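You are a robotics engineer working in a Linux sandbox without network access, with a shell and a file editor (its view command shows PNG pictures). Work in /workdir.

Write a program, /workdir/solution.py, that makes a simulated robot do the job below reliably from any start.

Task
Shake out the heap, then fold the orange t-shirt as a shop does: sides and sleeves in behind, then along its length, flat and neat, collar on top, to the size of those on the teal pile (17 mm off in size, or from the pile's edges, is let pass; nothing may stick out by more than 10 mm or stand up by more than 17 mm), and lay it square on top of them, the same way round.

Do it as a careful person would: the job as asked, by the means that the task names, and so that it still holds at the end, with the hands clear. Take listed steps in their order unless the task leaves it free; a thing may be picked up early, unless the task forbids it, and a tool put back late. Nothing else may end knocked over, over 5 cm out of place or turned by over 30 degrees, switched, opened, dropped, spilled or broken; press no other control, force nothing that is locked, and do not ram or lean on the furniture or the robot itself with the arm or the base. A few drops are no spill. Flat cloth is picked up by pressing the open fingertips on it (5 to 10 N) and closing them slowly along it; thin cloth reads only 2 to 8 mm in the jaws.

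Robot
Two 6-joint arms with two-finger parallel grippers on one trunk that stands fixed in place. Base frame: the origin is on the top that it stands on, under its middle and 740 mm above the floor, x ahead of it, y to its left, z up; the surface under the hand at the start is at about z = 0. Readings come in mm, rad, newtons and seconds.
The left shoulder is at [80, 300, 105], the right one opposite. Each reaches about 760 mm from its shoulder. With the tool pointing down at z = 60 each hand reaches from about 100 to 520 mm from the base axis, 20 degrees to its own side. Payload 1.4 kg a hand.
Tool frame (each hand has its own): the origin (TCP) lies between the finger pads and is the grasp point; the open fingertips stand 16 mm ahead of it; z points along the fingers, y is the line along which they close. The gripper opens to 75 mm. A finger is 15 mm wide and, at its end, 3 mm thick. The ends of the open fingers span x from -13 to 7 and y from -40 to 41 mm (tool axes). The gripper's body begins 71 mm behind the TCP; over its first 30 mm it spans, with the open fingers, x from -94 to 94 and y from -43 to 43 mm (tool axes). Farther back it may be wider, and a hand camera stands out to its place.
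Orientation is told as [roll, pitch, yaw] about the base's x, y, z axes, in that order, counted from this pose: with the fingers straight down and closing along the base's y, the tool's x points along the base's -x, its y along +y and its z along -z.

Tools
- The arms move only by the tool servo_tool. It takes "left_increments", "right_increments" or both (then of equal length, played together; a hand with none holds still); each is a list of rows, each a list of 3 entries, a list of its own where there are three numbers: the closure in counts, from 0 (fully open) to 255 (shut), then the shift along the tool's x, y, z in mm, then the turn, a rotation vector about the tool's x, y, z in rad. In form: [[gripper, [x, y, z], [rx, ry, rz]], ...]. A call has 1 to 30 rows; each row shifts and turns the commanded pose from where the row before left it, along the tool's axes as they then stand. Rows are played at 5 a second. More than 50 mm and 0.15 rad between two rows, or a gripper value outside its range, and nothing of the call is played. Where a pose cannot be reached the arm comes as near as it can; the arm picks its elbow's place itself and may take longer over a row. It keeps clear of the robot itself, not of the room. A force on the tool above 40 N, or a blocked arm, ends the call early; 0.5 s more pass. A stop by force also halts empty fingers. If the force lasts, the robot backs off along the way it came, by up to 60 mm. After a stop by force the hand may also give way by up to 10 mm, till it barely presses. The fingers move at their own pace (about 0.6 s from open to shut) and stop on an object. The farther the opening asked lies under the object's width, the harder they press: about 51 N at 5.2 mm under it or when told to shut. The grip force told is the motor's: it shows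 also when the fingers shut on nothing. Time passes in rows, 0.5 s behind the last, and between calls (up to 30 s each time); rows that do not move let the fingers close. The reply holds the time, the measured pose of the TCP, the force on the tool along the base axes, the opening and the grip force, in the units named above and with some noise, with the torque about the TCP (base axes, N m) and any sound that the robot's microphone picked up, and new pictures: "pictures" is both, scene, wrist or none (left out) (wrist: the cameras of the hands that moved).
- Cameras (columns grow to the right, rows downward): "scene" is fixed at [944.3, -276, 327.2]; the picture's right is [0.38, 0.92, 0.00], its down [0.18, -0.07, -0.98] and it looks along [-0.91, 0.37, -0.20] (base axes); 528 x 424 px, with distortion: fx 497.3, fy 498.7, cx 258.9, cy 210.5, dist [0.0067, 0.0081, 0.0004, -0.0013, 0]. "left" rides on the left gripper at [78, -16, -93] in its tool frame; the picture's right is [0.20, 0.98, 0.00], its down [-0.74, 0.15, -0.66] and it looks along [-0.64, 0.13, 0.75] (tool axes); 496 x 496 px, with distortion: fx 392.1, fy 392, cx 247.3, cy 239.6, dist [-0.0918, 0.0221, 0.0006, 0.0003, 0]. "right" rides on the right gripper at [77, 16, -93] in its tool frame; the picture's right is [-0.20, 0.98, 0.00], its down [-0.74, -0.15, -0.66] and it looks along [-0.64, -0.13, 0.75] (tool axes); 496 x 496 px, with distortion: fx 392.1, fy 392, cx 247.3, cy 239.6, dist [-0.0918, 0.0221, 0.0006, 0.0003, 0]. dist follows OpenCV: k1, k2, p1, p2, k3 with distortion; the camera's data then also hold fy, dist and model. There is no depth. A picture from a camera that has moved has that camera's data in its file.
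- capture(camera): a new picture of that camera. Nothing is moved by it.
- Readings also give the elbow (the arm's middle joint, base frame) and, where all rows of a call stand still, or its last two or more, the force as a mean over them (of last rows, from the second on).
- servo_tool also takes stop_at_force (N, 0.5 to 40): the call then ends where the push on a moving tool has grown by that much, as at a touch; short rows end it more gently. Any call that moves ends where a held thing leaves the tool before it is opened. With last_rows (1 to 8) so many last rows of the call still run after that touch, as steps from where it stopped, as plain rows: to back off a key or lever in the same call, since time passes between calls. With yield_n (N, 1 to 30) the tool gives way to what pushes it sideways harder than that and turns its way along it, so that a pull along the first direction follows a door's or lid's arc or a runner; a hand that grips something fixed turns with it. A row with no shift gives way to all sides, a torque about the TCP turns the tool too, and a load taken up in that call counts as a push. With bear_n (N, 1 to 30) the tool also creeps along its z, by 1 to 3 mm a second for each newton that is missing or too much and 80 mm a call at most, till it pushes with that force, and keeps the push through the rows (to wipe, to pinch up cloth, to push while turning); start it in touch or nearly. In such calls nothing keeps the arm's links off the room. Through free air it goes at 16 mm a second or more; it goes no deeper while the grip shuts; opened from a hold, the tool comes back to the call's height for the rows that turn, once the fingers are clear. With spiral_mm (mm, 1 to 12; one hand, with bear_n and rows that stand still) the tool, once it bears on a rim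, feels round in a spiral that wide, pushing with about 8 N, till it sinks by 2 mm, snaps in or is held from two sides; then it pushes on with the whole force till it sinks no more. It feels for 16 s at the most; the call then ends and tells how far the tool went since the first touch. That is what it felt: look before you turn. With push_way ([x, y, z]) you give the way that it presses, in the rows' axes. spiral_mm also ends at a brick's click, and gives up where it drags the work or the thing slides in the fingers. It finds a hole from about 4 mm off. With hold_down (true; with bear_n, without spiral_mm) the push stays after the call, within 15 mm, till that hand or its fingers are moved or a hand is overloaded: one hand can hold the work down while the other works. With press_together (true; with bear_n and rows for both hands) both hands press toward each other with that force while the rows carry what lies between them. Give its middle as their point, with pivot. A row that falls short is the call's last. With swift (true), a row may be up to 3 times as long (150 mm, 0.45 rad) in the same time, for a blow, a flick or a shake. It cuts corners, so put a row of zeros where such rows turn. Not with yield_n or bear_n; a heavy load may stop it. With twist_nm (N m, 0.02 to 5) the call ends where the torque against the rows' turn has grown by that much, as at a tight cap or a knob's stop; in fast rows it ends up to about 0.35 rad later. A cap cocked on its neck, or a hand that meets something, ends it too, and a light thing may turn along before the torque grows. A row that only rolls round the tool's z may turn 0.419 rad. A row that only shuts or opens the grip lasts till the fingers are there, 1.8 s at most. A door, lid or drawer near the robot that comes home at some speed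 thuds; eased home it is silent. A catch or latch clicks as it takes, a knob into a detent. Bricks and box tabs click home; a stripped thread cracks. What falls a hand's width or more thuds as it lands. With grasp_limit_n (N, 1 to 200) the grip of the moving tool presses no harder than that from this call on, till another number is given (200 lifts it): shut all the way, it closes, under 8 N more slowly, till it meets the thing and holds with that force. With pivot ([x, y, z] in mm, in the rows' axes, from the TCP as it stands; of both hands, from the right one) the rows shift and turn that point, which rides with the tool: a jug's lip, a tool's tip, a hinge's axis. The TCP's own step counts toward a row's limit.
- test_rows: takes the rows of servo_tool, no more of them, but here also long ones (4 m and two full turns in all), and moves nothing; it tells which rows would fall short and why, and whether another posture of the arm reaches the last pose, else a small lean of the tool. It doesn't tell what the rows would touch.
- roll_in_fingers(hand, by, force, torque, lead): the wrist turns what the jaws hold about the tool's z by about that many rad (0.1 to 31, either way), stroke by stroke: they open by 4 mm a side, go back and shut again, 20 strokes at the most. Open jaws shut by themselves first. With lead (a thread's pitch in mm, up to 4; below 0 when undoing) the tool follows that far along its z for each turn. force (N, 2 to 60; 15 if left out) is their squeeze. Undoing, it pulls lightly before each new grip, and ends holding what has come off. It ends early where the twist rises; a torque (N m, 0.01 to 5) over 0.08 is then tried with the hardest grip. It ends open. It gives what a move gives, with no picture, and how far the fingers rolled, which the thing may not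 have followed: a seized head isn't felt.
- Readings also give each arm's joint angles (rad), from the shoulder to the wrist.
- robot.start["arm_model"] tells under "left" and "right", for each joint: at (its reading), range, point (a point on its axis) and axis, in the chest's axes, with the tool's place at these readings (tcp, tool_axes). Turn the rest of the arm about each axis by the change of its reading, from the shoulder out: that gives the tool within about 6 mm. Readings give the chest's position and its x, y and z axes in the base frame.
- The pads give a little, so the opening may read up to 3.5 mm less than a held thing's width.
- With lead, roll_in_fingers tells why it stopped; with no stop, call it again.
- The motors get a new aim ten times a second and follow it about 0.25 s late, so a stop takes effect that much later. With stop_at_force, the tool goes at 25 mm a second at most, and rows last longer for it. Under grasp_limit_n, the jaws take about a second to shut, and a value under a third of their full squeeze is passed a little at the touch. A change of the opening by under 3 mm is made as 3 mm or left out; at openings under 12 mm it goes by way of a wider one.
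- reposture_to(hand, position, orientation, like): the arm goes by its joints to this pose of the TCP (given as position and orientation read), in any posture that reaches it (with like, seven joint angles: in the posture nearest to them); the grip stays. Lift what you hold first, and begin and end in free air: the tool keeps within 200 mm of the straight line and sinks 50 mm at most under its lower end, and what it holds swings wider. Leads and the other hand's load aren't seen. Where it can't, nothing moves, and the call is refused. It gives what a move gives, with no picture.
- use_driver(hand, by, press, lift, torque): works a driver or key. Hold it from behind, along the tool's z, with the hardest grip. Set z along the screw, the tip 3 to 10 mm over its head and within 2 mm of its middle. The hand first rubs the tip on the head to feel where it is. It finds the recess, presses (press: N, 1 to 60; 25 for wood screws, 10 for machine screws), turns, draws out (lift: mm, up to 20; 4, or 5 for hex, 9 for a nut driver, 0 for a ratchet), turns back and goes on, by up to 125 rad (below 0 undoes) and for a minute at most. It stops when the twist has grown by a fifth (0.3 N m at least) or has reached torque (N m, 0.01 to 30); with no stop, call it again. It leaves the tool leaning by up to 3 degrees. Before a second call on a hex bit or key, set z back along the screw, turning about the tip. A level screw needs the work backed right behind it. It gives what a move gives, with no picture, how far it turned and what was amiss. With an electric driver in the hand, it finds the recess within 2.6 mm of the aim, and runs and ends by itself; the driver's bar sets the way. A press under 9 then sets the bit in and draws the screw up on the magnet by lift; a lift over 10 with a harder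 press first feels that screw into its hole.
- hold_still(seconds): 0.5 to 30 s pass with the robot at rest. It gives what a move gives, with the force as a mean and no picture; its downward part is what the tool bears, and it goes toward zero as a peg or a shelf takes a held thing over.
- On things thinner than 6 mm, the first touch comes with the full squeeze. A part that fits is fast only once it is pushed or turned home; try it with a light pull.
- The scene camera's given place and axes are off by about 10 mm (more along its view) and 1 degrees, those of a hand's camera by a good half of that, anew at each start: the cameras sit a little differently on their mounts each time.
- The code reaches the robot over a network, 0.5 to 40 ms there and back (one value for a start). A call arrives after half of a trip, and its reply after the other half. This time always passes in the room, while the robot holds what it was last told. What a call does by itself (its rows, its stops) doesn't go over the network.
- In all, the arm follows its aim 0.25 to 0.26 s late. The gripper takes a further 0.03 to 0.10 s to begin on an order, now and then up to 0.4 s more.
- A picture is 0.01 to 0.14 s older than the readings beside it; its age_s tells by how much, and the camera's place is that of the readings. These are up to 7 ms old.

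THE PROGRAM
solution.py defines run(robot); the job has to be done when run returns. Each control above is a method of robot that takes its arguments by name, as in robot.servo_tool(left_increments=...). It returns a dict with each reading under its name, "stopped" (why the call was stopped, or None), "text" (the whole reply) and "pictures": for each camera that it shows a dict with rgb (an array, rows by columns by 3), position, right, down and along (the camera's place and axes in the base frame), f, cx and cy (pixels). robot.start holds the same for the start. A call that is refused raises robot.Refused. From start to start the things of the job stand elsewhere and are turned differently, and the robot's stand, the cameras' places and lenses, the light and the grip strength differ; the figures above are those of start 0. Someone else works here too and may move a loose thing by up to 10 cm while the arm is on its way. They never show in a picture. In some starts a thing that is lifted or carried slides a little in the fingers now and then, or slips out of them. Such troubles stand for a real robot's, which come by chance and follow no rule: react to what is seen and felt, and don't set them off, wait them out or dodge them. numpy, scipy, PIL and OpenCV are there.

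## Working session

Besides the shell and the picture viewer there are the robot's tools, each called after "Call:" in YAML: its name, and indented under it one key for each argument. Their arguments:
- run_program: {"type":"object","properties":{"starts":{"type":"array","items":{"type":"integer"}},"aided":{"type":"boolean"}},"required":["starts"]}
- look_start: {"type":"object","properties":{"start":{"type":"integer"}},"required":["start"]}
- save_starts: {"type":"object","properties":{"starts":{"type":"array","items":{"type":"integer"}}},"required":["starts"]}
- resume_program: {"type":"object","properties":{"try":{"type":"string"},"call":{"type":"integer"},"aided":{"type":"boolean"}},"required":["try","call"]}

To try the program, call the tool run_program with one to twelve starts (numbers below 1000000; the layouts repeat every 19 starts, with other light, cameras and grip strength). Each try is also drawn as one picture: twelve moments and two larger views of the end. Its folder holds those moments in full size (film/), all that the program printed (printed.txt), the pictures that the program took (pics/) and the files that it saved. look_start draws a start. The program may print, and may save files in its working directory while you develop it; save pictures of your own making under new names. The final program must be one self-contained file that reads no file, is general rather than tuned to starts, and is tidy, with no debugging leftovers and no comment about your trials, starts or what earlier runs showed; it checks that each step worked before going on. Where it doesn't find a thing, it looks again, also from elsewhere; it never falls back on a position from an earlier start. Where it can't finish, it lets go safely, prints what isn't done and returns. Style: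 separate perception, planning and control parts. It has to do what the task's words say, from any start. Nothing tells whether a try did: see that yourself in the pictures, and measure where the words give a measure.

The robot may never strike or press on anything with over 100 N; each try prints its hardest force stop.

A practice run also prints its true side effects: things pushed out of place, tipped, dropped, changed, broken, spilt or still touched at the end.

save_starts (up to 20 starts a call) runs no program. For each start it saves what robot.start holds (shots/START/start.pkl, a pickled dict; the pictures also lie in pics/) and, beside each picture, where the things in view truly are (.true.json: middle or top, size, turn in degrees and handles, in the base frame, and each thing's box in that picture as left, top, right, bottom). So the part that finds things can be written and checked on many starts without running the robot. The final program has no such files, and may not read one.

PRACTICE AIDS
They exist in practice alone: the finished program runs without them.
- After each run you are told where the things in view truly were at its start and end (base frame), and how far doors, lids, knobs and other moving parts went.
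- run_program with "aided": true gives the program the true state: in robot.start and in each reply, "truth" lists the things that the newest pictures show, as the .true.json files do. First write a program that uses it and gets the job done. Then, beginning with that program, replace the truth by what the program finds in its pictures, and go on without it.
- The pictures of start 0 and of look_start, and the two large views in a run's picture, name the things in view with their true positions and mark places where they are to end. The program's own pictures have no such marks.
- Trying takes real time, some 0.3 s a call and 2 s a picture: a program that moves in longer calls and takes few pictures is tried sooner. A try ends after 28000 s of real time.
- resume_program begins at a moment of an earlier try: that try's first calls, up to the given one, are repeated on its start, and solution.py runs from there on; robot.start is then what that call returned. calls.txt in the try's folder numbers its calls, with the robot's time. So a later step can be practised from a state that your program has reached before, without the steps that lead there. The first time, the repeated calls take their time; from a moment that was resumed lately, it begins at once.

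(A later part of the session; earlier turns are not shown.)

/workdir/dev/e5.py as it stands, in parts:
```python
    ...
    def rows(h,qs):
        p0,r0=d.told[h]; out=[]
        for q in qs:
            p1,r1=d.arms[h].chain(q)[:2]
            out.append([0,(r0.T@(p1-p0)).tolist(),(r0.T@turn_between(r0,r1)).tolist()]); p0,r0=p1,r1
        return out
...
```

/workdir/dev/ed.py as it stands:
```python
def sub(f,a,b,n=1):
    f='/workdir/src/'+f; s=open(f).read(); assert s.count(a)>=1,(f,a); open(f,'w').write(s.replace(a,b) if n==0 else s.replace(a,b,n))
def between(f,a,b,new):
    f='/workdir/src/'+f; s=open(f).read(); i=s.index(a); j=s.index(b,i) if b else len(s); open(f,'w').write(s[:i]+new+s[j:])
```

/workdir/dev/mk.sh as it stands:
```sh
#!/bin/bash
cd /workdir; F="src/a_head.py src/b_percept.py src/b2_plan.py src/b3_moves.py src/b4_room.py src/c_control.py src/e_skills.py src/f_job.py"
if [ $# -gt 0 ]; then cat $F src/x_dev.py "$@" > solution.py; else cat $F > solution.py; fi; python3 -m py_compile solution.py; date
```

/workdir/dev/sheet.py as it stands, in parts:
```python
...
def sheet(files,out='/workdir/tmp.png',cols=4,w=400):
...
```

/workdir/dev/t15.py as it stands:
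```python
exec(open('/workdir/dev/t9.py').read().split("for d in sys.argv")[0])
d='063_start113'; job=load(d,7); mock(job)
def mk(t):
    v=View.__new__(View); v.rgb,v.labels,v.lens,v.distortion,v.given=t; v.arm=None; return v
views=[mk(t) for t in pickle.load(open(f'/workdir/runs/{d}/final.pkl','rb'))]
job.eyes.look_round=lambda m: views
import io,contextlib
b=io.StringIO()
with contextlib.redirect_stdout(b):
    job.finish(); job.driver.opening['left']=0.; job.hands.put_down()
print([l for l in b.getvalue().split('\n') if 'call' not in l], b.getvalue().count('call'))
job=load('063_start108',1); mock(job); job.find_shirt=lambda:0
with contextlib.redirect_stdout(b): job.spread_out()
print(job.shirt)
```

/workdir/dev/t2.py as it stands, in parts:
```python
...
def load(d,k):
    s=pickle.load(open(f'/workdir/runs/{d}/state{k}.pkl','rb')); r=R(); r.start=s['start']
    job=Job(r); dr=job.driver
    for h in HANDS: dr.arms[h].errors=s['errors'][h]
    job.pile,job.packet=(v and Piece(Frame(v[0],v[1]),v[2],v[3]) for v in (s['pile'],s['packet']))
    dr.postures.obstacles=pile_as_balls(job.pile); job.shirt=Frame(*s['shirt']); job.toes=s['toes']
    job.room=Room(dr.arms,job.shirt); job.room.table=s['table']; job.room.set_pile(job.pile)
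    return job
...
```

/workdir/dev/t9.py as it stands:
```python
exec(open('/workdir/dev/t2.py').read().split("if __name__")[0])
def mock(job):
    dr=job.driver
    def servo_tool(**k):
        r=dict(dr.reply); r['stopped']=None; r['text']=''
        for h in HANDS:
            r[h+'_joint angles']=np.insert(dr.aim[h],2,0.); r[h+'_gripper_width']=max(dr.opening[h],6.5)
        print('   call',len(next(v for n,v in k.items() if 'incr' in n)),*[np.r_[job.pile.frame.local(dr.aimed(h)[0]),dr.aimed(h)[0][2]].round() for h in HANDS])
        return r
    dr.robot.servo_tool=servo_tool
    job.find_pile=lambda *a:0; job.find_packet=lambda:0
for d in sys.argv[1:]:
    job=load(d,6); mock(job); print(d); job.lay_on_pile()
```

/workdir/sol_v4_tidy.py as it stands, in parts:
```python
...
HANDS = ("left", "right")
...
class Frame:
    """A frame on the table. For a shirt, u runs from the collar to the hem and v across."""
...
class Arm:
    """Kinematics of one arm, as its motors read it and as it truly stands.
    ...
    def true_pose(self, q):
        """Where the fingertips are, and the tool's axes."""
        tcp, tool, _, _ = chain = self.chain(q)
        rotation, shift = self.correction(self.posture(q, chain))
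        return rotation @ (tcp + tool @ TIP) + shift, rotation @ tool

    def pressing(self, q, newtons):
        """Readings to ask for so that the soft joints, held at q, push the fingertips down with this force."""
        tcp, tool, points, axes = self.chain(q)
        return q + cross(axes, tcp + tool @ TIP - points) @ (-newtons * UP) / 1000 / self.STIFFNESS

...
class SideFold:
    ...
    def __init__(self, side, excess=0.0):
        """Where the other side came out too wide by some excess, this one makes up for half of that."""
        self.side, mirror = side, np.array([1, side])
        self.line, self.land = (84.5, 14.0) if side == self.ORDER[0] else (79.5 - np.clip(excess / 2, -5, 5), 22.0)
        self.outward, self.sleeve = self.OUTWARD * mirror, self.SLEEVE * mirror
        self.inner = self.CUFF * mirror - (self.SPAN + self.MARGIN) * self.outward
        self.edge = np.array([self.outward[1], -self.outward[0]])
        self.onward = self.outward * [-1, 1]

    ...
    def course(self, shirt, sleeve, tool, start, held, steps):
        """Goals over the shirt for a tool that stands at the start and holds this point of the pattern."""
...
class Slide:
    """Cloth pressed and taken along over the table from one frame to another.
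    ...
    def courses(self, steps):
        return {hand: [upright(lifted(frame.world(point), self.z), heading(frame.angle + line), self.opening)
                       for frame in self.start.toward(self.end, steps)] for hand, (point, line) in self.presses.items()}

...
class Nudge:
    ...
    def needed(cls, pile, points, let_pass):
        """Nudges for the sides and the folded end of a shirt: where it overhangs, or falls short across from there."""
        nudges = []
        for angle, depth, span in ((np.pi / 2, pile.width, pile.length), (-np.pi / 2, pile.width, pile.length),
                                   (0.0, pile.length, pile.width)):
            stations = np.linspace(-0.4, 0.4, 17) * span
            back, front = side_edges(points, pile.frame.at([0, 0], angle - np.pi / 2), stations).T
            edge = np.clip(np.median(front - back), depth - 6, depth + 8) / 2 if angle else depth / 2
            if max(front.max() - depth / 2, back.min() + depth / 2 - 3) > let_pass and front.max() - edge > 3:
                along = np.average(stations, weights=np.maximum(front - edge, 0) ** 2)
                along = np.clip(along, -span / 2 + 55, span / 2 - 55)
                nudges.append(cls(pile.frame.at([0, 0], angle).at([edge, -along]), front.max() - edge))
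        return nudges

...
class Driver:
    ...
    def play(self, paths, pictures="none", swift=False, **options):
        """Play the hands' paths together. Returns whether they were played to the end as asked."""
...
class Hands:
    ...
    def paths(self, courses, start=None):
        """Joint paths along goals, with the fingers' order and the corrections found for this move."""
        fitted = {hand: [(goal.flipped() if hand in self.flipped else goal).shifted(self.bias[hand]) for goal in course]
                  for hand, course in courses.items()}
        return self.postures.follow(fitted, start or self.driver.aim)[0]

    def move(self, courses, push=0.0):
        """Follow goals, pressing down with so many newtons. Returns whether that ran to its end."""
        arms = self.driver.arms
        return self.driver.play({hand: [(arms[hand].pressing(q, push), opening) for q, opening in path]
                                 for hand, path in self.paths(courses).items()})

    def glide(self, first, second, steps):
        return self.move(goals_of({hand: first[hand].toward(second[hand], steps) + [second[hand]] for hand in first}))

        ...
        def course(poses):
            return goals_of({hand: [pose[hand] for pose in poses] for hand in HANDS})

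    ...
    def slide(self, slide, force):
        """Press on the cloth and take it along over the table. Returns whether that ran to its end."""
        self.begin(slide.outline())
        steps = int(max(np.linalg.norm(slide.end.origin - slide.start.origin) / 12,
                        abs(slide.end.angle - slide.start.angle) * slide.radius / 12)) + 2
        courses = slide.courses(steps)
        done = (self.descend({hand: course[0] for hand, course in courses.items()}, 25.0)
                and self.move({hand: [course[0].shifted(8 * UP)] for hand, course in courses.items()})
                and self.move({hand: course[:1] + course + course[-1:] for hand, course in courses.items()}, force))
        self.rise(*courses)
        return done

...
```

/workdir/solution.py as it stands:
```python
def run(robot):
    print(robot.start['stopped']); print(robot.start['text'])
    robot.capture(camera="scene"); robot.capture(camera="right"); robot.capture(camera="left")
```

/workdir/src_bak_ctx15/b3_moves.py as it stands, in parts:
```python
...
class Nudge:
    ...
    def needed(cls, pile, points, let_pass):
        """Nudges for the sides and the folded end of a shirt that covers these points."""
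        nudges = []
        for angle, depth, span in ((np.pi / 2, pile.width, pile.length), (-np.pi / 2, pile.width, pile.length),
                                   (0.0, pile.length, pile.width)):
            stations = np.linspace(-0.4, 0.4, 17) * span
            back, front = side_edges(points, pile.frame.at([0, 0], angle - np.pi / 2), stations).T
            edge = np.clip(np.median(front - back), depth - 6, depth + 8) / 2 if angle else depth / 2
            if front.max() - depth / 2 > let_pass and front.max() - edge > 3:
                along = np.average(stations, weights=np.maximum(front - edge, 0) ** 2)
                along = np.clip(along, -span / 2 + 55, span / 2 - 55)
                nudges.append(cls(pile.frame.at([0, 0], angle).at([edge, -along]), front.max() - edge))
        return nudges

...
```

```bash
cd /workdir; python3 - <<'E'
import sys; sys.path.insert(0,'/workdir/dev')
from ed import *
sub('b3_moves.py', '''        """Nudges for the sides and the folded end of a shirt: where it overhangs, or falls short across from there."""
''', '''        """Nudges for the sides and the folded end of a shirt that covers these points."""
''')
sub('b3_moves.py', '''            if max(front.max() - depth / 2, back.min() + depth / 2 - 3) > let_pass and front.max() - edge > 3:
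''', '''            if front.max() - depth / 2 > let_pass and front.max() - edge > 3:
''')
sub('b3_moves.py', '(84.5, 14.0) if side == self.ORDER[0] else (79.5 -', '(86.0, 14.0) if side == self.ORDER[0] else (81.0 -')
between('e_skills.py', '    def move(', '    def glide(', '''    def move(self, courses, push=0.0, ramp=1):
        """Follow goals, pressing down with so many newtons, built up over so many rows. Returns whether that ran on."""
        arms = self.driver.arms
        return self.driver.play({hand: [(arms[hand].pressing(q, push * min(1, row / ramp)), opening)
                                        for row, (q, opening) in enumerate(path, 1)]
                                 for hand, path in self.paths(courses).items()})

''')
sub('e_skills.py', '"""Follow goals, pressing down with so many newtons, built up over so many rows. Returns whether that ran on."""',
    '"""Follow goals, with a downward push in N that builds up over some rows. Returns whether that ran to its end."""')
sub('e_skills.py', '''self.move({hand: course[:1] + course + course[-1:] for hand, course in courses.items()}, force))''',
    '''self.move({hand: course[:1] * 4 + course + course[-1:] for hand, course in courses.items()}, force, 5))''')
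E
dev/mk.sh; diff sol_v4_tidy.py solution.py; timeout 250 python3 dev/t9.py 055_start88 2>&1 | tail -3; timeout 100 python3 dev/t15.py 2>&1 | tail -3; awk 'length>125' solution.py | wc -l
cat > /tmp/t19.py <<'E'
exec(open('/workdir/dev/t9.py').read().split("for d in sys.argv")[0])
job = load('063_start117', 1); mock(job); dr = job.driver; dr.aim = {h: Arm.PARK for h in HANDS}
sl = Slide(Frame(np.array([410., -349]), 0.79), Frame(np.array([430., -349]), 0.79), {'left': (np.array([177., 126]), 0.), 'right': (np.array([-142., -126]), 0.)}, 3.)
row = dr.row
def spy(h, q, o):
    if h == 'left': print(round(dr.arms[h].true_pose(q)[0][2]), end=' ')
    return row(h, q, o)
dr.row = spy; print(job.hands.slide(sl, 6.0))
E
python3 /tmp/t19.py; cp solution.py sol_v5_tidy.py
```

```text
890c890
<         self.line, self.land = (84.5, 14.0) if side == self.ORDER[0] else (79.5 - np.clip(excess / 2, -5, 5), 22.0)
---
>         self.line, self.land = (86.0, 14.0) if side == self.ORDER[0] else (81.0 - np.clip(excess / 2, -5, 5), 22.0)
1077c1077
<         """Nudges for the sides and the folded end of a shirt: where it overhangs, or falls short across from there."""
---
>         """Nudges for the sides and the folded end of a shirt that covers these points."""
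1084c1084
<             if max(front.max() - depth / 2, back.min() + depth / 2 - 3) > let_pass and front.max() - edge > 3:
---
>             if front.max() - depth / 2 > let_pass and front.max() - edge > 3:
1497,1498c1497,1498
<     def move(self, courses, push=0.0):
<         """Follow goals, pressing down with so many newtons. Returns whether that ran to its end."""
---
>     def move(self, courses, push=0.0, ramp=1):
>         """Follow goals, with a downward push in N that builds up over some rows. Returns whether that ran to its end."""
1500c1500,1501
<         return self.driver.play({hand: [(arms[hand].pressing(q, push), opening) for q, opening in path]
---
>         return self.driver.play({hand: [(arms[hand].pressing(q, push * min(1, row / ramp)), opening)
>                                         for row, (q, opening) in enumerate(path, 1)]
1627c1628
<                 and self.move({hand: course[:1] + course + course[-1:] for hand, course in courses.items()}, force))
---
>                 and self.move({hand: course[:1] * 4 + course + course[-1:] for hand, course in courses.items()}, force, 5))
   call 11 [-2. 27. 60.] [  27. -139.  148.]
   call 6 [ 8. 58. 60.] [  27. -139.  148.]
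   call 11 [-25.  89. 148.] [  27. -139.  148.]
["The shirt lies on the pile, 236 by 182 mm and at most 32 mm thick; its edges are at most 8 mm off the pile's.", ''] 12
Frame(origin=array([102.1 , -26.71]), angle=np.float64(0.10614222931277685))
0
196 189 181 172 160 146 130 113 94 73 73    call 11 [  10. -271.   73.] [-296. -538.   73.]
48 33 28 28    call 4 [  10. -271.   28.] [-296. -538.   28.]
11    call 1 [  10. -271.   11.] [-296. -538.   11.]
-4 -11 -17 -24 -30 -31 -32 -32 -32    call 9 [  26. -260.  -32.] [-281. -554.  -15.]
-27 -20 3 43    call 4 [  26. -260.   43.] [-281. -554.   60.]
True
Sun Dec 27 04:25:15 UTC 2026
```

Call:
run_program:
  starts: [141,144,145,146,147,148,149,151,155,159,161,162]

```text
start 141: the program ran to its end; ended at 609 s after 315 calls; force stops 0; side effects: none; picture: runs/071_start141/film.png
truly, at the start (base frame, mm): orange t-shirt middle [298.0, -3.0, 2.0], its own corners (two of the hem, then the upper outer ends) [[553.0, 124.0, 2.0], [500.0, -204.0, 2.0], [144.0, -234.0, 3.0], [225.0, 264.0, 3.0]], the middle of its top edge [98.0, 29.0, 2.0], 100% lying open; folded teal t-shirt middle [388.0, 449.0, 31.0], turned 66.0 degrees; folded teal t-shirt middle [379.0, 444.0, 10.0], turned 64.0 degrees
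truly, at the end (base frame, mm): orange t-shirt middle [402.0, 443.0, 54.0], its own corners (two of the hem, then the upper outer ends) [[315.0, 412.0, 47.0], [374.0, 530.0, 47.0], [344.0, 419.0, 60.0], [404.0, 464.0, 46.0]], the middle of its top edge [293.0, 484.0, 44.0], 28% lying open; folded teal t-shirt middle [387.0, 449.0, 31.0], turned 67.0 degrees; folded teal t-shirt middle [378.0, 444.0, 10.0], turned 64.0 degrees
The shirt lies on the pile, 232 by 188 mm and at most 28 mm thick; its edges are at most 3 mm off the pile's.

start 144: the program ran to its end; ended at 531 s after 287 calls; force stops 0; side effects: none; picture: runs/071_start144/film.png
truly, at the start (base frame, mm): orange t-shirt middle [301.0, -87.0, 2.0], its own corners (two of the hem, then the upper outer ends) [[534.0, 78.0, 2.0], [531.0, -255.0, 2.0], [185.0, -338.0, 3.0], [188.0, 166.0, 3.0]], the middle of its top edge [98.0, -86.0, 2.0], 100% lying open; folded teal t-shirt middle [375.0, 354.0, 31.0], turned 110.0 degrees; folded teal t-shirt middle [367.0, 345.0, 10.0], turned 107.0 degrees
truly, at the end (base frame, mm): orange t-shirt middle [390.0, 357.0, 54.0], its own corners (two of the hem, then the upper outer ends) [[345.0, 273.0, 47.0], [305.0, 398.0, 47.0], [364.0, 289.0, 62.0], [398.0, 350.0, 47.0]], the middle of its top edge [281.0, 320.0, 43.0], 28% lying open
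The shirt lies on the pile, 230 by 196 mm and at most 27 mm thick; its edges are at most 7 mm off the pile's.

start 145: the program ran to its end; ended at 539 s after 281 calls; force stops 0; side effects: none; picture: runs/071_start145/film.png
truly, at the start (base frame, mm): orange t-shirt middle [294.0, -8.0, 2.0], its own corners (two of the hem, then the upper outer ends) [[543.0, 131.0, 2.0], [505.0, -200.0, 2.0], [152.0, -246.0, 3.0], [208.0, 255.0, 3.0]], the middle of its top edge [92.0, 14.0, 2.0], 100% lying open; folded teal t-shirt middle [400.0, 511.0, 31.0], turned 73.0 degrees; folded teal t-shirt middle [390.0, 510.0, 10.0], turned 71.0 degrees
truly, at the end (base frame, mm): orange t-shirt middle [411.0, 498.0, 55.0], its own corners (two of the hem, then the upper outer ends) [[320.0, 459.0, 47.0], [365.0, 571.0, 47.0], [351.0, 460.0, 60.0], [409.0, 550.0, 58.0]], the middle of its top edge [304.0, 540.0, 43.0], 26% lying open; folded teal t-shirt middle [400.0, 511.0, 31.0], turned 73.0 degrees; folded teal t-shirt middle [390.0, 510.0, 10.0], turned 71.0 degrees
The shirt lies on the pile, 222 by 189 mm and at most 30 mm thick; its edges are at most 6 mm off the pile's.

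start 146: the program ran to its end; ended at 578 s after 321 calls; force stops 0; side effects: none; picture: runs/071_start146/film.png
truly, at the start (base frame, mm): orange t-shirt middle [304.0, -64.0, 2.0], its own corners (two of the hem, then the upper outer ends) [[549.0, 81.0, 2.0], [520.0, -251.0, 2.0], [167.0, -306.0, 3.0], [212.0, 197.0, 3.0]], the middle of its top edge [102.0, -46.0, 2.0], 100% lying open; folded teal t-shirt middle [292.0, 377.0, 31.0], turned 78.0 degrees; folded teal t-shirt middle [282.0, 378.0, 10.0], turned 75.0 degrees
truly, at the end (base frame, mm): orange t-shirt middle [307.0, 370.0, 54.0], its own corners (two of the hem, then the upper outer ends) [[232.0, 319.0, 47.0], [257.0, 449.0, 44.0], [258.0, 328.0, 62.0], [310.0, 381.0, 46.0]], the middle of its top edge [193.0, 404.0, 43.0], 29% lying open; folded teal t-shirt middle [292.0, 377.0, 31.0], turned 78.0 degrees; folded teal t-shirt middle [282.0, 378.0, 10.0], turned 75.0 degrees
The shirt lies on the pile, 234 by 189 mm and at most 32 mm thick; its edges are at most 3 mm off the pile's.

start 147: the program ran to its end; ended at 663 s after 332 calls; force stops 0; side effects: none; picture: runs/071_start147/film.png
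truly, at the start (base frame, mm): orange t-shirt middle [334.0, -156.0, 2.0], its own corners (two of the hem, then the upper outer ends) [[558.0, 21.0, 2.0], [573.0, -312.0, 2.0], [231.0, -414.0, 3.0], [208.0, 91.0, 3.0]], the middle of its top edge [131.0, -165.0, 2.0], 100% lying open; folded teal t-shirt middle [386.0, 287.0, 31.0], turned 98.0 degrees
truly, at the end (base frame, mm): orange t-shirt middle [404.0, 290.0, 53.0], its own corners (two of the hem, then the upper outer ends) [[339.0, 215.0, 45.0], [321.0, 346.0, 47.0], [365.0, 236.0, 65.0], [421.0, 274.0, 48.0]], the middle of its top edge [288.0, 273.0, 43.0], 28% lying open
The shirt lies on the pile, 236 by 196 mm and at most 32 mm thick; its edges are at most 7 mm off the pile's.

start 148: the program ran to its end; ended at 502 s after 264 calls; force stops 0; side effects: none; picture: runs/071_start148/film.png
truly, at the start (base frame, mm): orange t-shirt middle [285.0, -42.0, 2.0], its own corners (two of the hem, then the upper outer ends) [[504.0, 140.0, 2.0], [528.0, -192.0, 2.0], [188.0, -302.0, 3.0], [152.0, 201.0, 3.0]], the middle of its top edge [83.0, -57.0, 2.0], 100% lying open; folded teal t-shirt middle [339.0, 419.0, 31.0], turned 122.0 degrees; folded teal t-shirt middle [334.0, 414.0, 10.0], turned 119.0 degrees
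truly, at the end (base frame, mm): orange t-shirt middle [354.0, 431.0, 54.0], its own corners (two of the hem, then the upper outer ends) [[328.0, 338.0, 48.0], [260.0, 448.0, 47.0], [343.0, 356.0, 60.0], [329.0, 457.0, 47.0]], the middle of its top edge [256.0, 367.0, 43.0], 28% lying open; folded teal t-shirt middle [339.0, 419.0, 31.0], turned 122.0 degrees; folded teal t-shirt middle [334.0, 414.0, 10.0], turned 119.0 degrees
The shirt lies on the pile, 234 by 188 mm and at most 27 mm thick; its edges are at most 5 mm off the pile's.

start 149: the program ran to its end; ended at 1001 s after 420 calls; force stops 0; side effects: none; picture: runs/071_start149/film.png
truly, at the start (base frame, mm): orange t-shirt middle [463.0, -340.0, 2.0], its own corners (two of the hem, then the upper outer ends) [[446.0, -55.0, 2.0], [727.0, -233.0, 2.0], [614.0, -572.0, 3.0], [188.0, -301.0, 3.0]], the middle of its top edge [354.0, -511.0, 2.0], 100% lying open; folded teal t-shirt middle [219.0, 76.0, 31.0], turned 150.0 degrees; folded teal t-shirt middle [221.0, 60.0, 10.0], turned 147.0 degrees
truly, at the end (base frame, mm): orange t-shirt middle [222.0, 95.0, 54.0], its own corners (two of the hem, then the upper outer ends) [[238.0, 12.0, 47.0], [124.0, 73.0, 46.0], [234.0, 25.0, 62.0], [222.0, 125.0, 46.0]], the middle of its top edge [169.0, -13.0, 43.0], 28% lying open; folded teal t-shirt middle [224.0, 80.0, 31.0], turned 149.0 degrees; folded teal t-shirt middle [225.0, 64.0, 10.0], turned 146.0 degrees
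The shirt lies on the pile, 234 by 192 mm and at most 33 mm thick; its edges are at most 12 mm off the pile's.

start 151: the program ran to its end; ended at 786 s after 334 calls; force stops 0; side effects: none; picture: runs/071_start151/film.png
truly, at the start (base frame, mm): orange t-shirt middle [458.0, -324.0, 2.0], its own corners (two of the hem, then the upper outer ends) [[452.0, -39.0, 2.0], [727.0, -227.0, 2.0], [601.0, -562.0, 3.0], [185.0, -276.0, 3.0]], the middle of its top edge [343.0, -491.0, 2.0], 100% lying open; folded teal t-shirt middle [215.0, 96.0, 31.0], turned 131.0 degrees; folded teal t-shirt middle [208.0, 89.0, 10.0], turned 128.0 degrees
truly, at the end (base frame, mm): orange t-shirt middle [223.0, 110.0, 54.0], its own corners (two of the hem, then the upper outer ends) [[209.0, 22.0, 47.0], [139.0, 86.0, 48.0], [203.0, 72.0, 48.0], [256.0, 127.0, 58.0]], the middle of its top edge [132.0, 33.0, 43.0], 27% lying open; folded teal t-shirt middle [215.0, 96.0, 31.0], turned 131.0 degrees; folded teal t-shirt middle [207.0, 90.0, 10.0], turned 128.0 degrees
The shirt lies on the pile, 230 by 194 mm and at most 32 mm thick; its edges are at most 8 mm off the pile's.

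start 155: the program ran to its end; ended at 859 s after 385 calls; force stops 0; side effects: none; picture: runs/071_start155/film.png
truly, at the start (base frame, mm): orange t-shirt middle [399.0, -358.0, 2.0], its own corners (two of the hem, then the upper outer ends) [[443.0, -76.0, 2.0], [680.0, -310.0, 2.0], [498.0, -617.0, 3.0], [138.0, -262.0, 3.0]], the middle of its top edge [256.0, -502.0, 2.0], 100% lying open; folded teal t-shirt middle [250.0, 57.0, 31.0], turned 132.0 degrees; folded teal t-shirt middle [243.0, 50.0, 10.0], turned 130.0 degrees
truly, at the end (base frame, mm): orange t-shirt middle [261.0, 71.0, 55.0], its own corners (two of the hem, then the upper outer ends) [[261.0, -20.0, 47.0], [172.0, 77.0, 47.0], [247.0, 0.0, 62.0], [257.0, 96.0, 46.0]], the middle of its top edge [172.0, -7.0, 43.0], 28% lying open; folded teal t-shirt middle [251.0, 56.0, 31.0], turned 133.0 degrees; folded teal t-shirt middle [245.0, 48.0, 10.0], turned 131.0 degrees
The shirt lies on the pile, 231 by 189 mm and at most 33 mm thick; its edges are at most 7 mm off the pile's.

start 159: the program ran to its end; ended at 610 s after 316 calls; force stops 0; side effects: none; picture: runs/071_start159/film.png
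truly, at the start (base frame, mm): orange t-shirt middle [275.0, 18.0, 2.0], its own corners (two of the hem, then the upper outer ends) [[521.0, 161.0, 2.0], [489.0, -170.0, 2.0], [136.0, -223.0, 3.0], [185.0, 280.0, 3.0]], the middle of its top edge [73.0, 37.0, 2.0], 100% lying open; folded teal t-shirt middle [357.0, 452.0, 31.0], turned 79.0 degrees; folded teal t-shirt middle [347.0, 454.0, 10.0], turned 76.0 degrees
truly, at the end (base frame, mm): orange t-shirt middle [370.0, 443.0, 55.0], its own corners (two of the hem, then the upper outer ends) [[285.0, 396.0, 48.0], [312.0, 525.0, 46.0], [312.0, 394.0, 63.0], [378.0, 461.0, 47.0]], the middle of its top edge [260.0, 465.0, 43.0], 26% lying open; folded teal t-shirt middle [357.0, 452.0, 31.0], turned 79.0 degrees; folded teal t-shirt middle [347.0, 454.0, 10.0], turned 76.0 degrees
The shirt lies on the pile, 225 by 186 mm and at most 33 mm thick; its edges are at most 5 mm off the pile's.

start 161: the program ran to its end; ended at 514 s after 278 calls; force stops 0; side effects: none; picture: runs/071_start161/film.png
truly, at the start (base frame, mm): orange t-shirt middle [277.0, 8.0, 2.0], its own corners (two of the hem, then the upper outer ends) [[520.0, 157.0, 2.0], [495.0, -175.0, 2.0], [143.0, -235.0, 3.0], [181.0, 269.0, 3.0]], the middle of its top edge [75.0, 24.0, 2.0], 100% lying open; folded teal t-shirt middle [272.0, 439.0, 31.0], turned 125.0 degrees; folded teal t-shirt middle [268.0, 434.0, 10.0], turned 123.0 degrees
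truly, at the end (base frame, mm): orange t-shirt middle [291.0, 445.0, 53.0], its own corners (two of the hem, then the upper outer ends) [[280.0, 352.0, 48.0], [199.0, 454.0, 46.0], [283.0, 379.0, 64.0], [290.0, 456.0, 46.0]], the middle of its top edge [194.0, 378.0, 43.0], 29% lying open; folded teal t-shirt middle [272.0, 439.0, 31.0], turned 125.0 degrees; folded teal t-shirt middle [268.0, 434.0, 10.0], turned 123.0 degrees
The shirt lies on the pile, 232 by 196 mm and at most 28 mm thick; its edges are at most 5 mm off the pile's.

start 162: the program ran to its end; ended at 689 s after 368 calls; force stops 0; side effects: none; picture: runs/071_start162/film.png
truly, at the start (base frame, mm): orange t-shirt middle [295.0, -71.0, 2.0], its own corners (two of the hem, then the upper outer ends) [[497.0, 131.0, 2.0], [550.0, -198.0, 2.0], [222.0, -339.0, 3.0], [141.0, 159.0, 3.0]], the middle of its top edge [95.0, -104.0, 2.0], 100% lying open; folded teal t-shirt middle [302.0, 387.0, 31.0], turned 63.0 degrees; folded teal t-shirt middle [293.0, 383.0, 10.0], turned 61.0 degrees
truly, at the end (base frame, mm): orange t-shirt middle [307.0, 379.0, 55.0], its own corners (two of the hem, then the upper outer ends) [[200.0, 361.0, 48.0], [268.0, 467.0, 45.0], [243.0, 350.0, 62.0], [329.0, 381.0, 46.0]], the middle of its top edge [206.0, 421.0, 43.0], 26% lying open; folded teal t-shirt middle [302.0, 387.0, 31.0], turned 63.0 degrees; folded teal t-shirt middle [293.0, 383.0, 10.0], turned 61.0 degrees
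The shirt lies on the pile, 220 by 186 mm and at most 30 mm thick; its edges are at most 7 mm off the pile's.
```

```bash
cd /workdir; S="141 144 145 146 147 148 149 151 155 159 161 162"; for s in $S; do OMP_NUM_THREADS=1 OPENBLAS_NUM_THREADS=1 python3 dev/t16.py 071_start$s > /tmp/o$s.txt 2>&1 & done; wait; for s in $S; do cut -c1-170 /tmp/o$s.txt; done; python3 - <<'E'
import cv2, numpy as np
ims=[]
for s in (141,144,145,146,147,148,149,151,155,159,161,162):
    m=cv2.imread(f'/tmp/m_{s}.png'); m=np.zeros((320,1120,3),np.uint8) if m is None else m
    m=np.hstack([m[:,280:560],m[:,560:840]]).copy(); cv2.putText(m,str(s),(5,20),0,0.7,(0,255,255),2); ims.append(m)
cv2.imwrite('/workdir/tmp.png', np.vstack([np.hstack(ims[k:k+3]) for k in range(0,12,3)]))
E
F=""; for s in $S; do f=$(ls runs/071_start$s/pics/*.png | tail -7 | head -1); cp $f /tmp/e$s.png; F="$F /tmp/e$s.png"; done; python3 -c "
import sys; sys.path.insert(0,'dev'); from sheet import sheet; sheet(sys.argv[1:], out='/workdir/tmp2.png', cols=4, w=440)" $F
```

```text
071_start141 misfit 0.33 rounds [95, 255, 302, 319, 337, 353]
  pile 95 [391.2 446.5] -0.4 227 190
  pile 255 [391.4 447.1] -0.4 227 190
  final 302 u -119 120 v -92 94 [(-88, 93), (-91, 94), (-88, 93), (-85, 91), (-90, 87)] [(-101, 95), (-105, 112), (-104, 119)]
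  final 319 u -118 120 v -92 96 [(-87, 94), (-90, 96), (-88, 94), (-87, 93), (-90, 88)] [(-102, 97), (-104, 112), (-102, 119)]
  final 337 u -119 114 v -92 96 [(-88, 94), (-91, 94), (-88, 93), (-87, 91), (-90, 87)] [(-102, 97), (-105, 109), (-104, 112)]
  final 353 u -119 115 v -92 96 [(-88, 96), (-91, 94), (-90, 93), (-88, 91), (-90, 87)] [(-102, 97), (-105, 109), (-104, 113)]
  packet [269, 276] [402.9  -3.8] -0.69 236 180
071_start144 misfit 0.33 rounds [95, 276, 319]
  pile 95 [374.3 356.6] 0.37 227 189
  pile 276 [374.2 356.6] 0.37 227 190
  final 319 u -114 114 v -94 102 [(-93, 97), (-94, 100), (-93, 97), (-91, 97), (-91, 84)] [(-98, 110), (-102, 113), (-102, 110)]
  packet [290, 294] [425.5 -60. ] 0.26 226 184
071_start145 misfit 0.31 rounds [94, 252, 300, 315]
  pile 94 [406.  512.2] -0.28 225 188
  pile 252 [405.5 513.2] -0.28 225 188
  final 300 u -118 106 v -99 90 [(-97, 90), (-97, 88), (-97, 85), (-97, 81), (-97, 72)] [(-110, 97), (-101, 101), (-99, 104)]
  final 315 u -118 104 v -99 90 [(-93, 90), (-96, 88), (-97, 85), (-97, 82), (-97, 73)] [(-110, 97), (-102, 103), (-99, 104)]
  packet [264, 272] [415.9  19.5] -0.69 231 180
071_start146 misfit 0.34 rounds [89, 268, 310, 326, 342, 357]
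  pile 89 [297.2 377.8] -0.22 229 188
  pile 268 [296.8 377.7] -0.22 228 188
  final 310 u -120 115 v -93 96 [(-90, 96), (-93, 93), (-91, 91), (-90, 88), (-90, 85)] [(-102, 107), (-105, 113), (-107, 115)]
  final 326 u -119 115 v -93 96 [(-90, 96), (-93, 94), (-91, 91), (-91, 90), (-91, 84)] [(-104, 107), (-107, 113), (-107, 115)]
  final 342 u -120 115 v -93 96 [(-90, 96), (-93, 94), (-91, 91), (-91, 88), (-91, 84)] [(-104, 107), (-107, 113), (-107, 115)]
  final 357 u -120 115 v -93 98 [(-90, 97), (-93, 96), (-91, 93), (-91, 90), (-91, 84)] [(-105, 107), (-107, 113), (-107, 115)]
  packet [280, 285] [412.6   3.6] -0.77 232 184
071_start147 misfit 0.32 rounds [89, 323, 366]
  pile 89 [389.2 287.4] 0.13 228 190
  pile 323 [389.6 287.5] 0.13 228 190
  final 366 u -116 118 v -94 102 [(-94, 99), (-94, 100), (-91, 99), (-87, 97), (-85, 91)] [(-98, 113), (-105, 118), (-105, 113)]
  packet [337, 341] [431.3 -47.4] -0.4 230 186
071_start148 misfit 0.32 rounds [94, 250, 297]
  pile 94 [342.5 421.8] 0.56 229 190
  pile 250 [342.7 421.8] 0.56 229 190
  final 297 u -114 120 v -92 98 [(-88, 96), (-90, 96), (-88, 94), (-84, 93), (-79, 88)] [(-98, 115), (-101, 119), (-102, 113)]
  packet [264, 271] [429.5 -31.5] 0.27 227 182
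071_start149 misfit 0.37 rounds [80, 357, 402, 421, 439, 458]
  pile 80 [220.1  76.9] 1.06 229 193
  pile 357 [219.6  76.6] 1.06 230 193
  final 402 u -113 120 v -86 104 [(-79, 99), (-84, 103), (-85, 103), (-84, 96), (-81, 88)] [(-102, 104), (-102, 113), (-102, 119)]
  final 421 u -113 120 v -86 100 [(-79, 100), (-84, 99), (-85, 97), (-84, 99), (-79, 91)] [(-101, 106), (-102, 113), (-102, 119)]
  final 439 u -113 120 v -86 104 [(-79, 99), (-84, 99), (-85, 103), (-84, 97), (-79, 91)] [(-102, 106), (-102, 113), (-102, 119)]
  final 458 u -113 120 v -86 106 [(-79, 100), (-82, 106), (-84, 105), (-82, 99), (-81, 91)] [(-101, 107), (-102, 115), (-102, 119)]
  packet [372, 376] [ 443.  -185.7] -0.56 233 178
071_start151 misfit 0.31 rounds [79, 263, 326, 349, 368]
  pile 79 [217.4  95.6] 0.73 230 188
  pile 263 [217.2  95.7] 0.72 229 187
  final 326 u -114 112 v -92 116 [(-72, 103), (-90, 112), (-87, 103), (-82, 99), (-79, 93)] [(-93, 109), (-102, 112), (-113, 110)]
  final 349 u -118 112 v -93 99 [(-75, 82), (-93, 97), (-90, 88), (-85, 90), (-81, 90)] [(-98, 107), (-104, 112), (-96, 109)]
  final 368 u -118 112 v -93 102 [(-76, 88), (-91, 100), (-90, 93), (-84, 93), (-81, 91)] [(-99, 109), (-104, 112), (-99, 109)]
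  packet [293, 296, 300] [ 446.  -192.8] -0.76 234 184
071_start155 misfit 0.34 rounds [79, 314, 359, 383, 402, 421]
  pile 79 [252.4  58.1] 0.76 229 187
  pile 314 [252.1  58.4] 0.76 229 187
  final 359 u -113 118 v -86 106 [(-78, 100), (-85, 105), (-82, 97), (-81, 93), (-79, 88)] [(-96, 112), (-99, 118), (-108, 118)]
  final 383 u -113 118 v -87 100 [(-82, 94), (-87, 99), (-84, 91), (-82, 90), (-81, 87)] [(-96, 113), (-101, 118), (-105, 116)]
  final 402 u -113 118 v -88 102 [(-82, 94), (-88, 99), (-85, 91), (-84, 90), (-82, 85)] [(-98, 113), (-101, 118), (-104, 116)]
  final 421 u -113 118 v -88 100 [(-82, 94), (-88, 99), (-85, 91), (-84, 88), (-82, 87)] [(-98, 113), (-101, 118), (-104, 116)]
  packet [329, 333] [ 460.1 -213.7] -0.64 233 182
071_start159 misfit 0.36 rounds [97, 257, 303, 320, 337, 354]
  pile 97 [358.8 450.7] -0.19 228 188
  pile 257 [358.9 450.8] -0.18 229 190
  final 303 u -110 112 v -96 88 [(-96, 87), (-93, 88), (-94, 84), (-91, 81), (-90, 75)] [(-101, 95), (-96, 107), (-96, 112)]
  final 320 u -110 112 v -96 90 [(-94, 87), (-93, 90), (-93, 84), (-91, 81), (-90, 75)] [(-102, 95), (-98, 107), (-96, 112)]
  final 337 u -110 112 v -94 90 [(-94, 88), (-93, 88), (-91, 84), (-90, 81), (-88, 75)] [(-102, 95), (-98, 106), (-98, 112)]
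  final 354 u -112 112 v -94 92 [(-93, 88), (-93, 90), (-93, 85), (-90, 81), (-88, 75)] [(-105, 94), (-101, 106), (-99, 112)]
  packet [270, 277] [383.6  42.4] -0.79 226 175
071_start161 misfit 0.36 rounds [94, 266, 313]
  pile 94 [275.6 440.7] 0.63 230 193
  pile 266 [275.3 440.4] 0.63 230 193
  final 313 u -113 120 v -100 96 [(-94, 96), (-100, 93), (-97, 93), (-96, 90), (-93, 88)] [(-104, 116), (-101, 119), (-99, 118)]
  packet [280, 288] [378.9 -28.4] 0.22 233 186
071_start162 misfit 0.32 rounds [95, 315, 347, 388, 404]
  pile 95 [300.5 386.2] -0.44 226 185
  pile 315 [300.7 386.2] -0.45 226 185
  pile 347 [300.5 386. ] -0.45 226 185
  final 388 u -116 104 v -98 87 [(-96, 87), (-97, 85), (-93, 85), (-88, 84), (-82, 81)] [(-111, 100), (-102, 103), (-101, 100)]
  final 404 u -116 103 v -98 87 [(-96, 87), (-97, 87), (-93, 85), (-88, 84), (-82, 81)] [(-111, 98), (-102, 103), (-101, 98)]
  packet [359, 363] [370.3  25.4] -0.73 212 184
```

View /workdir/tmp.png

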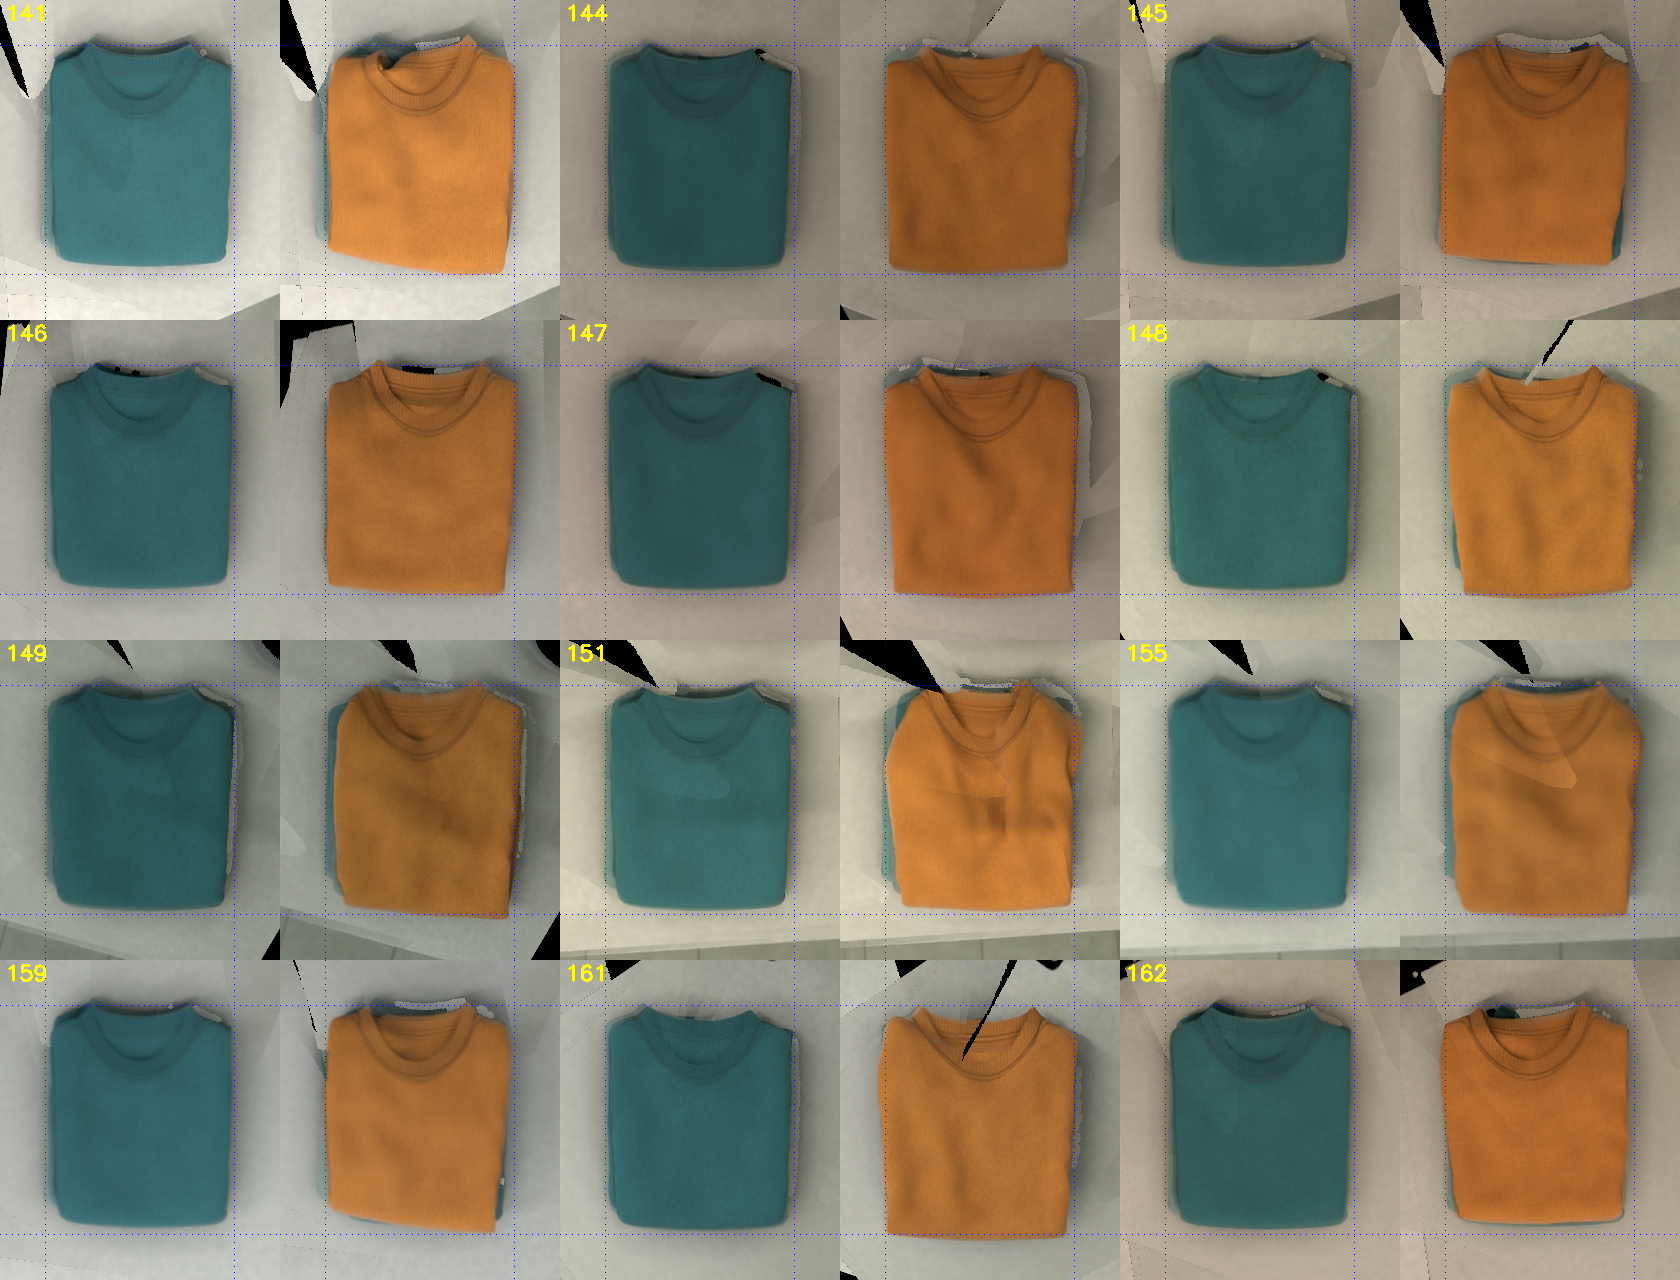

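View /workdir/tmp2.png

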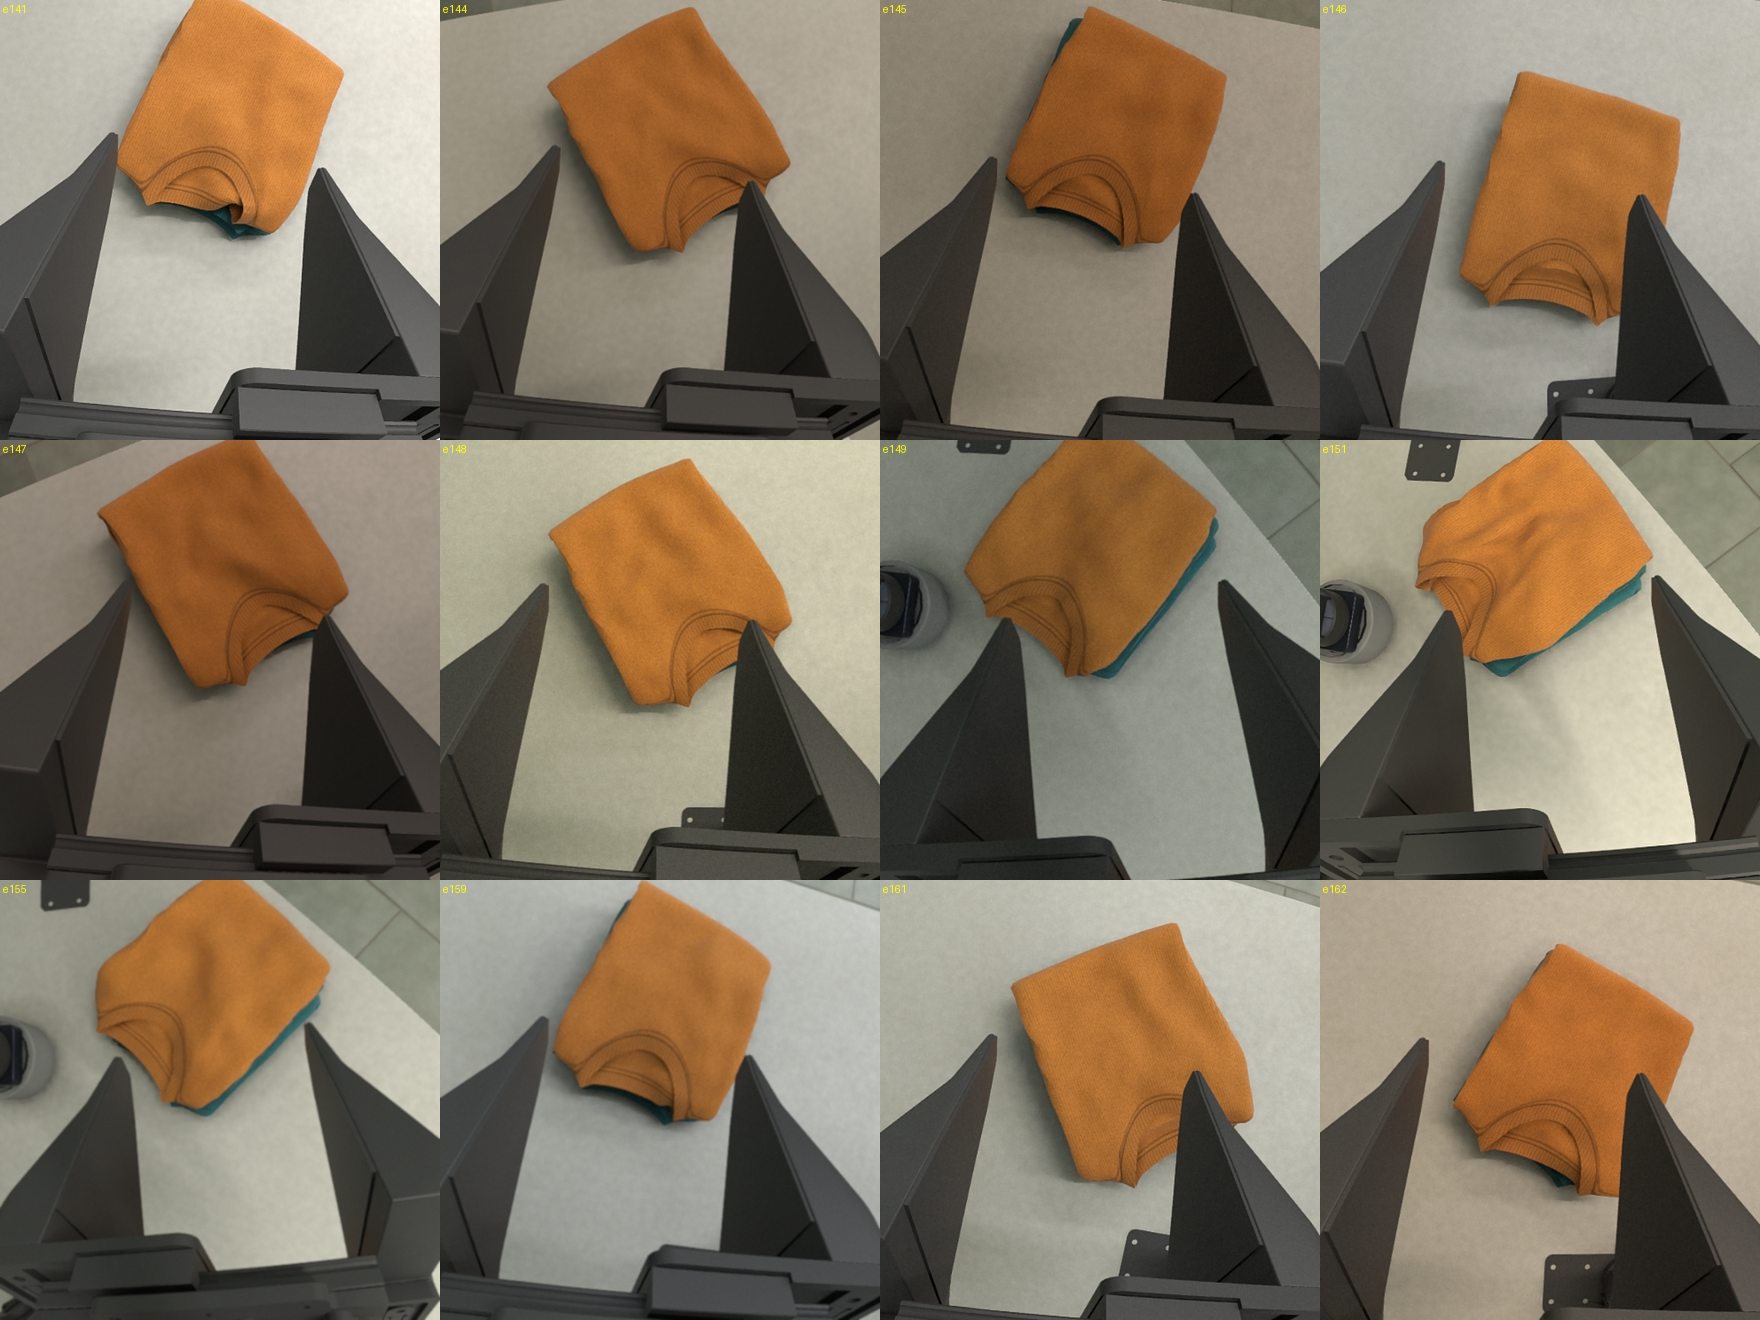

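```bash
cd /workdir && cmp solution.py sol_v5_tidy.py && echo identical && python3 -m py_compile solution.py && echo compiles && wc -l solution.py && grep -n -i -E "open\(|pickle|truth|imwrite|\.save\(|np\.load|shake|heap" solution.py; sed -n 1,25p solution.py
```

```text
identical
compiles
1970 solution.py
"""Fold the orange t-shirt as a shop does and lay it on the teal pile."""
import itertools
from dataclasses import dataclass, replace

import cv2
import numpy as np
from scipy.spatial.transform import Rotation

HANDS = ("left", "right")
UP = np.array([0.0, 0.0, 1.0])
TOOL_DOWN = np.diag([-1.0, 1.0, -1.0])
TIP = np.array([0.0, 0.0, 16.0])        # the point between the fingertips, tool axes
FULL_OPEN = 75.0


class Trouble(Exception):
    """A step that could not be done."""


# ---------------------------------------------------------------- geometry

def cross(a, b):
    return np.stack([a[..., 1] * b[..., 2] - a[..., 2] * b[..., 1],
                     a[..., 2] * b[..., 0] - a[..., 0] * b[..., 2],
                     a[..., 0] * b[..., 1] - a[..., 1] * b[..., 0]], -1)
```

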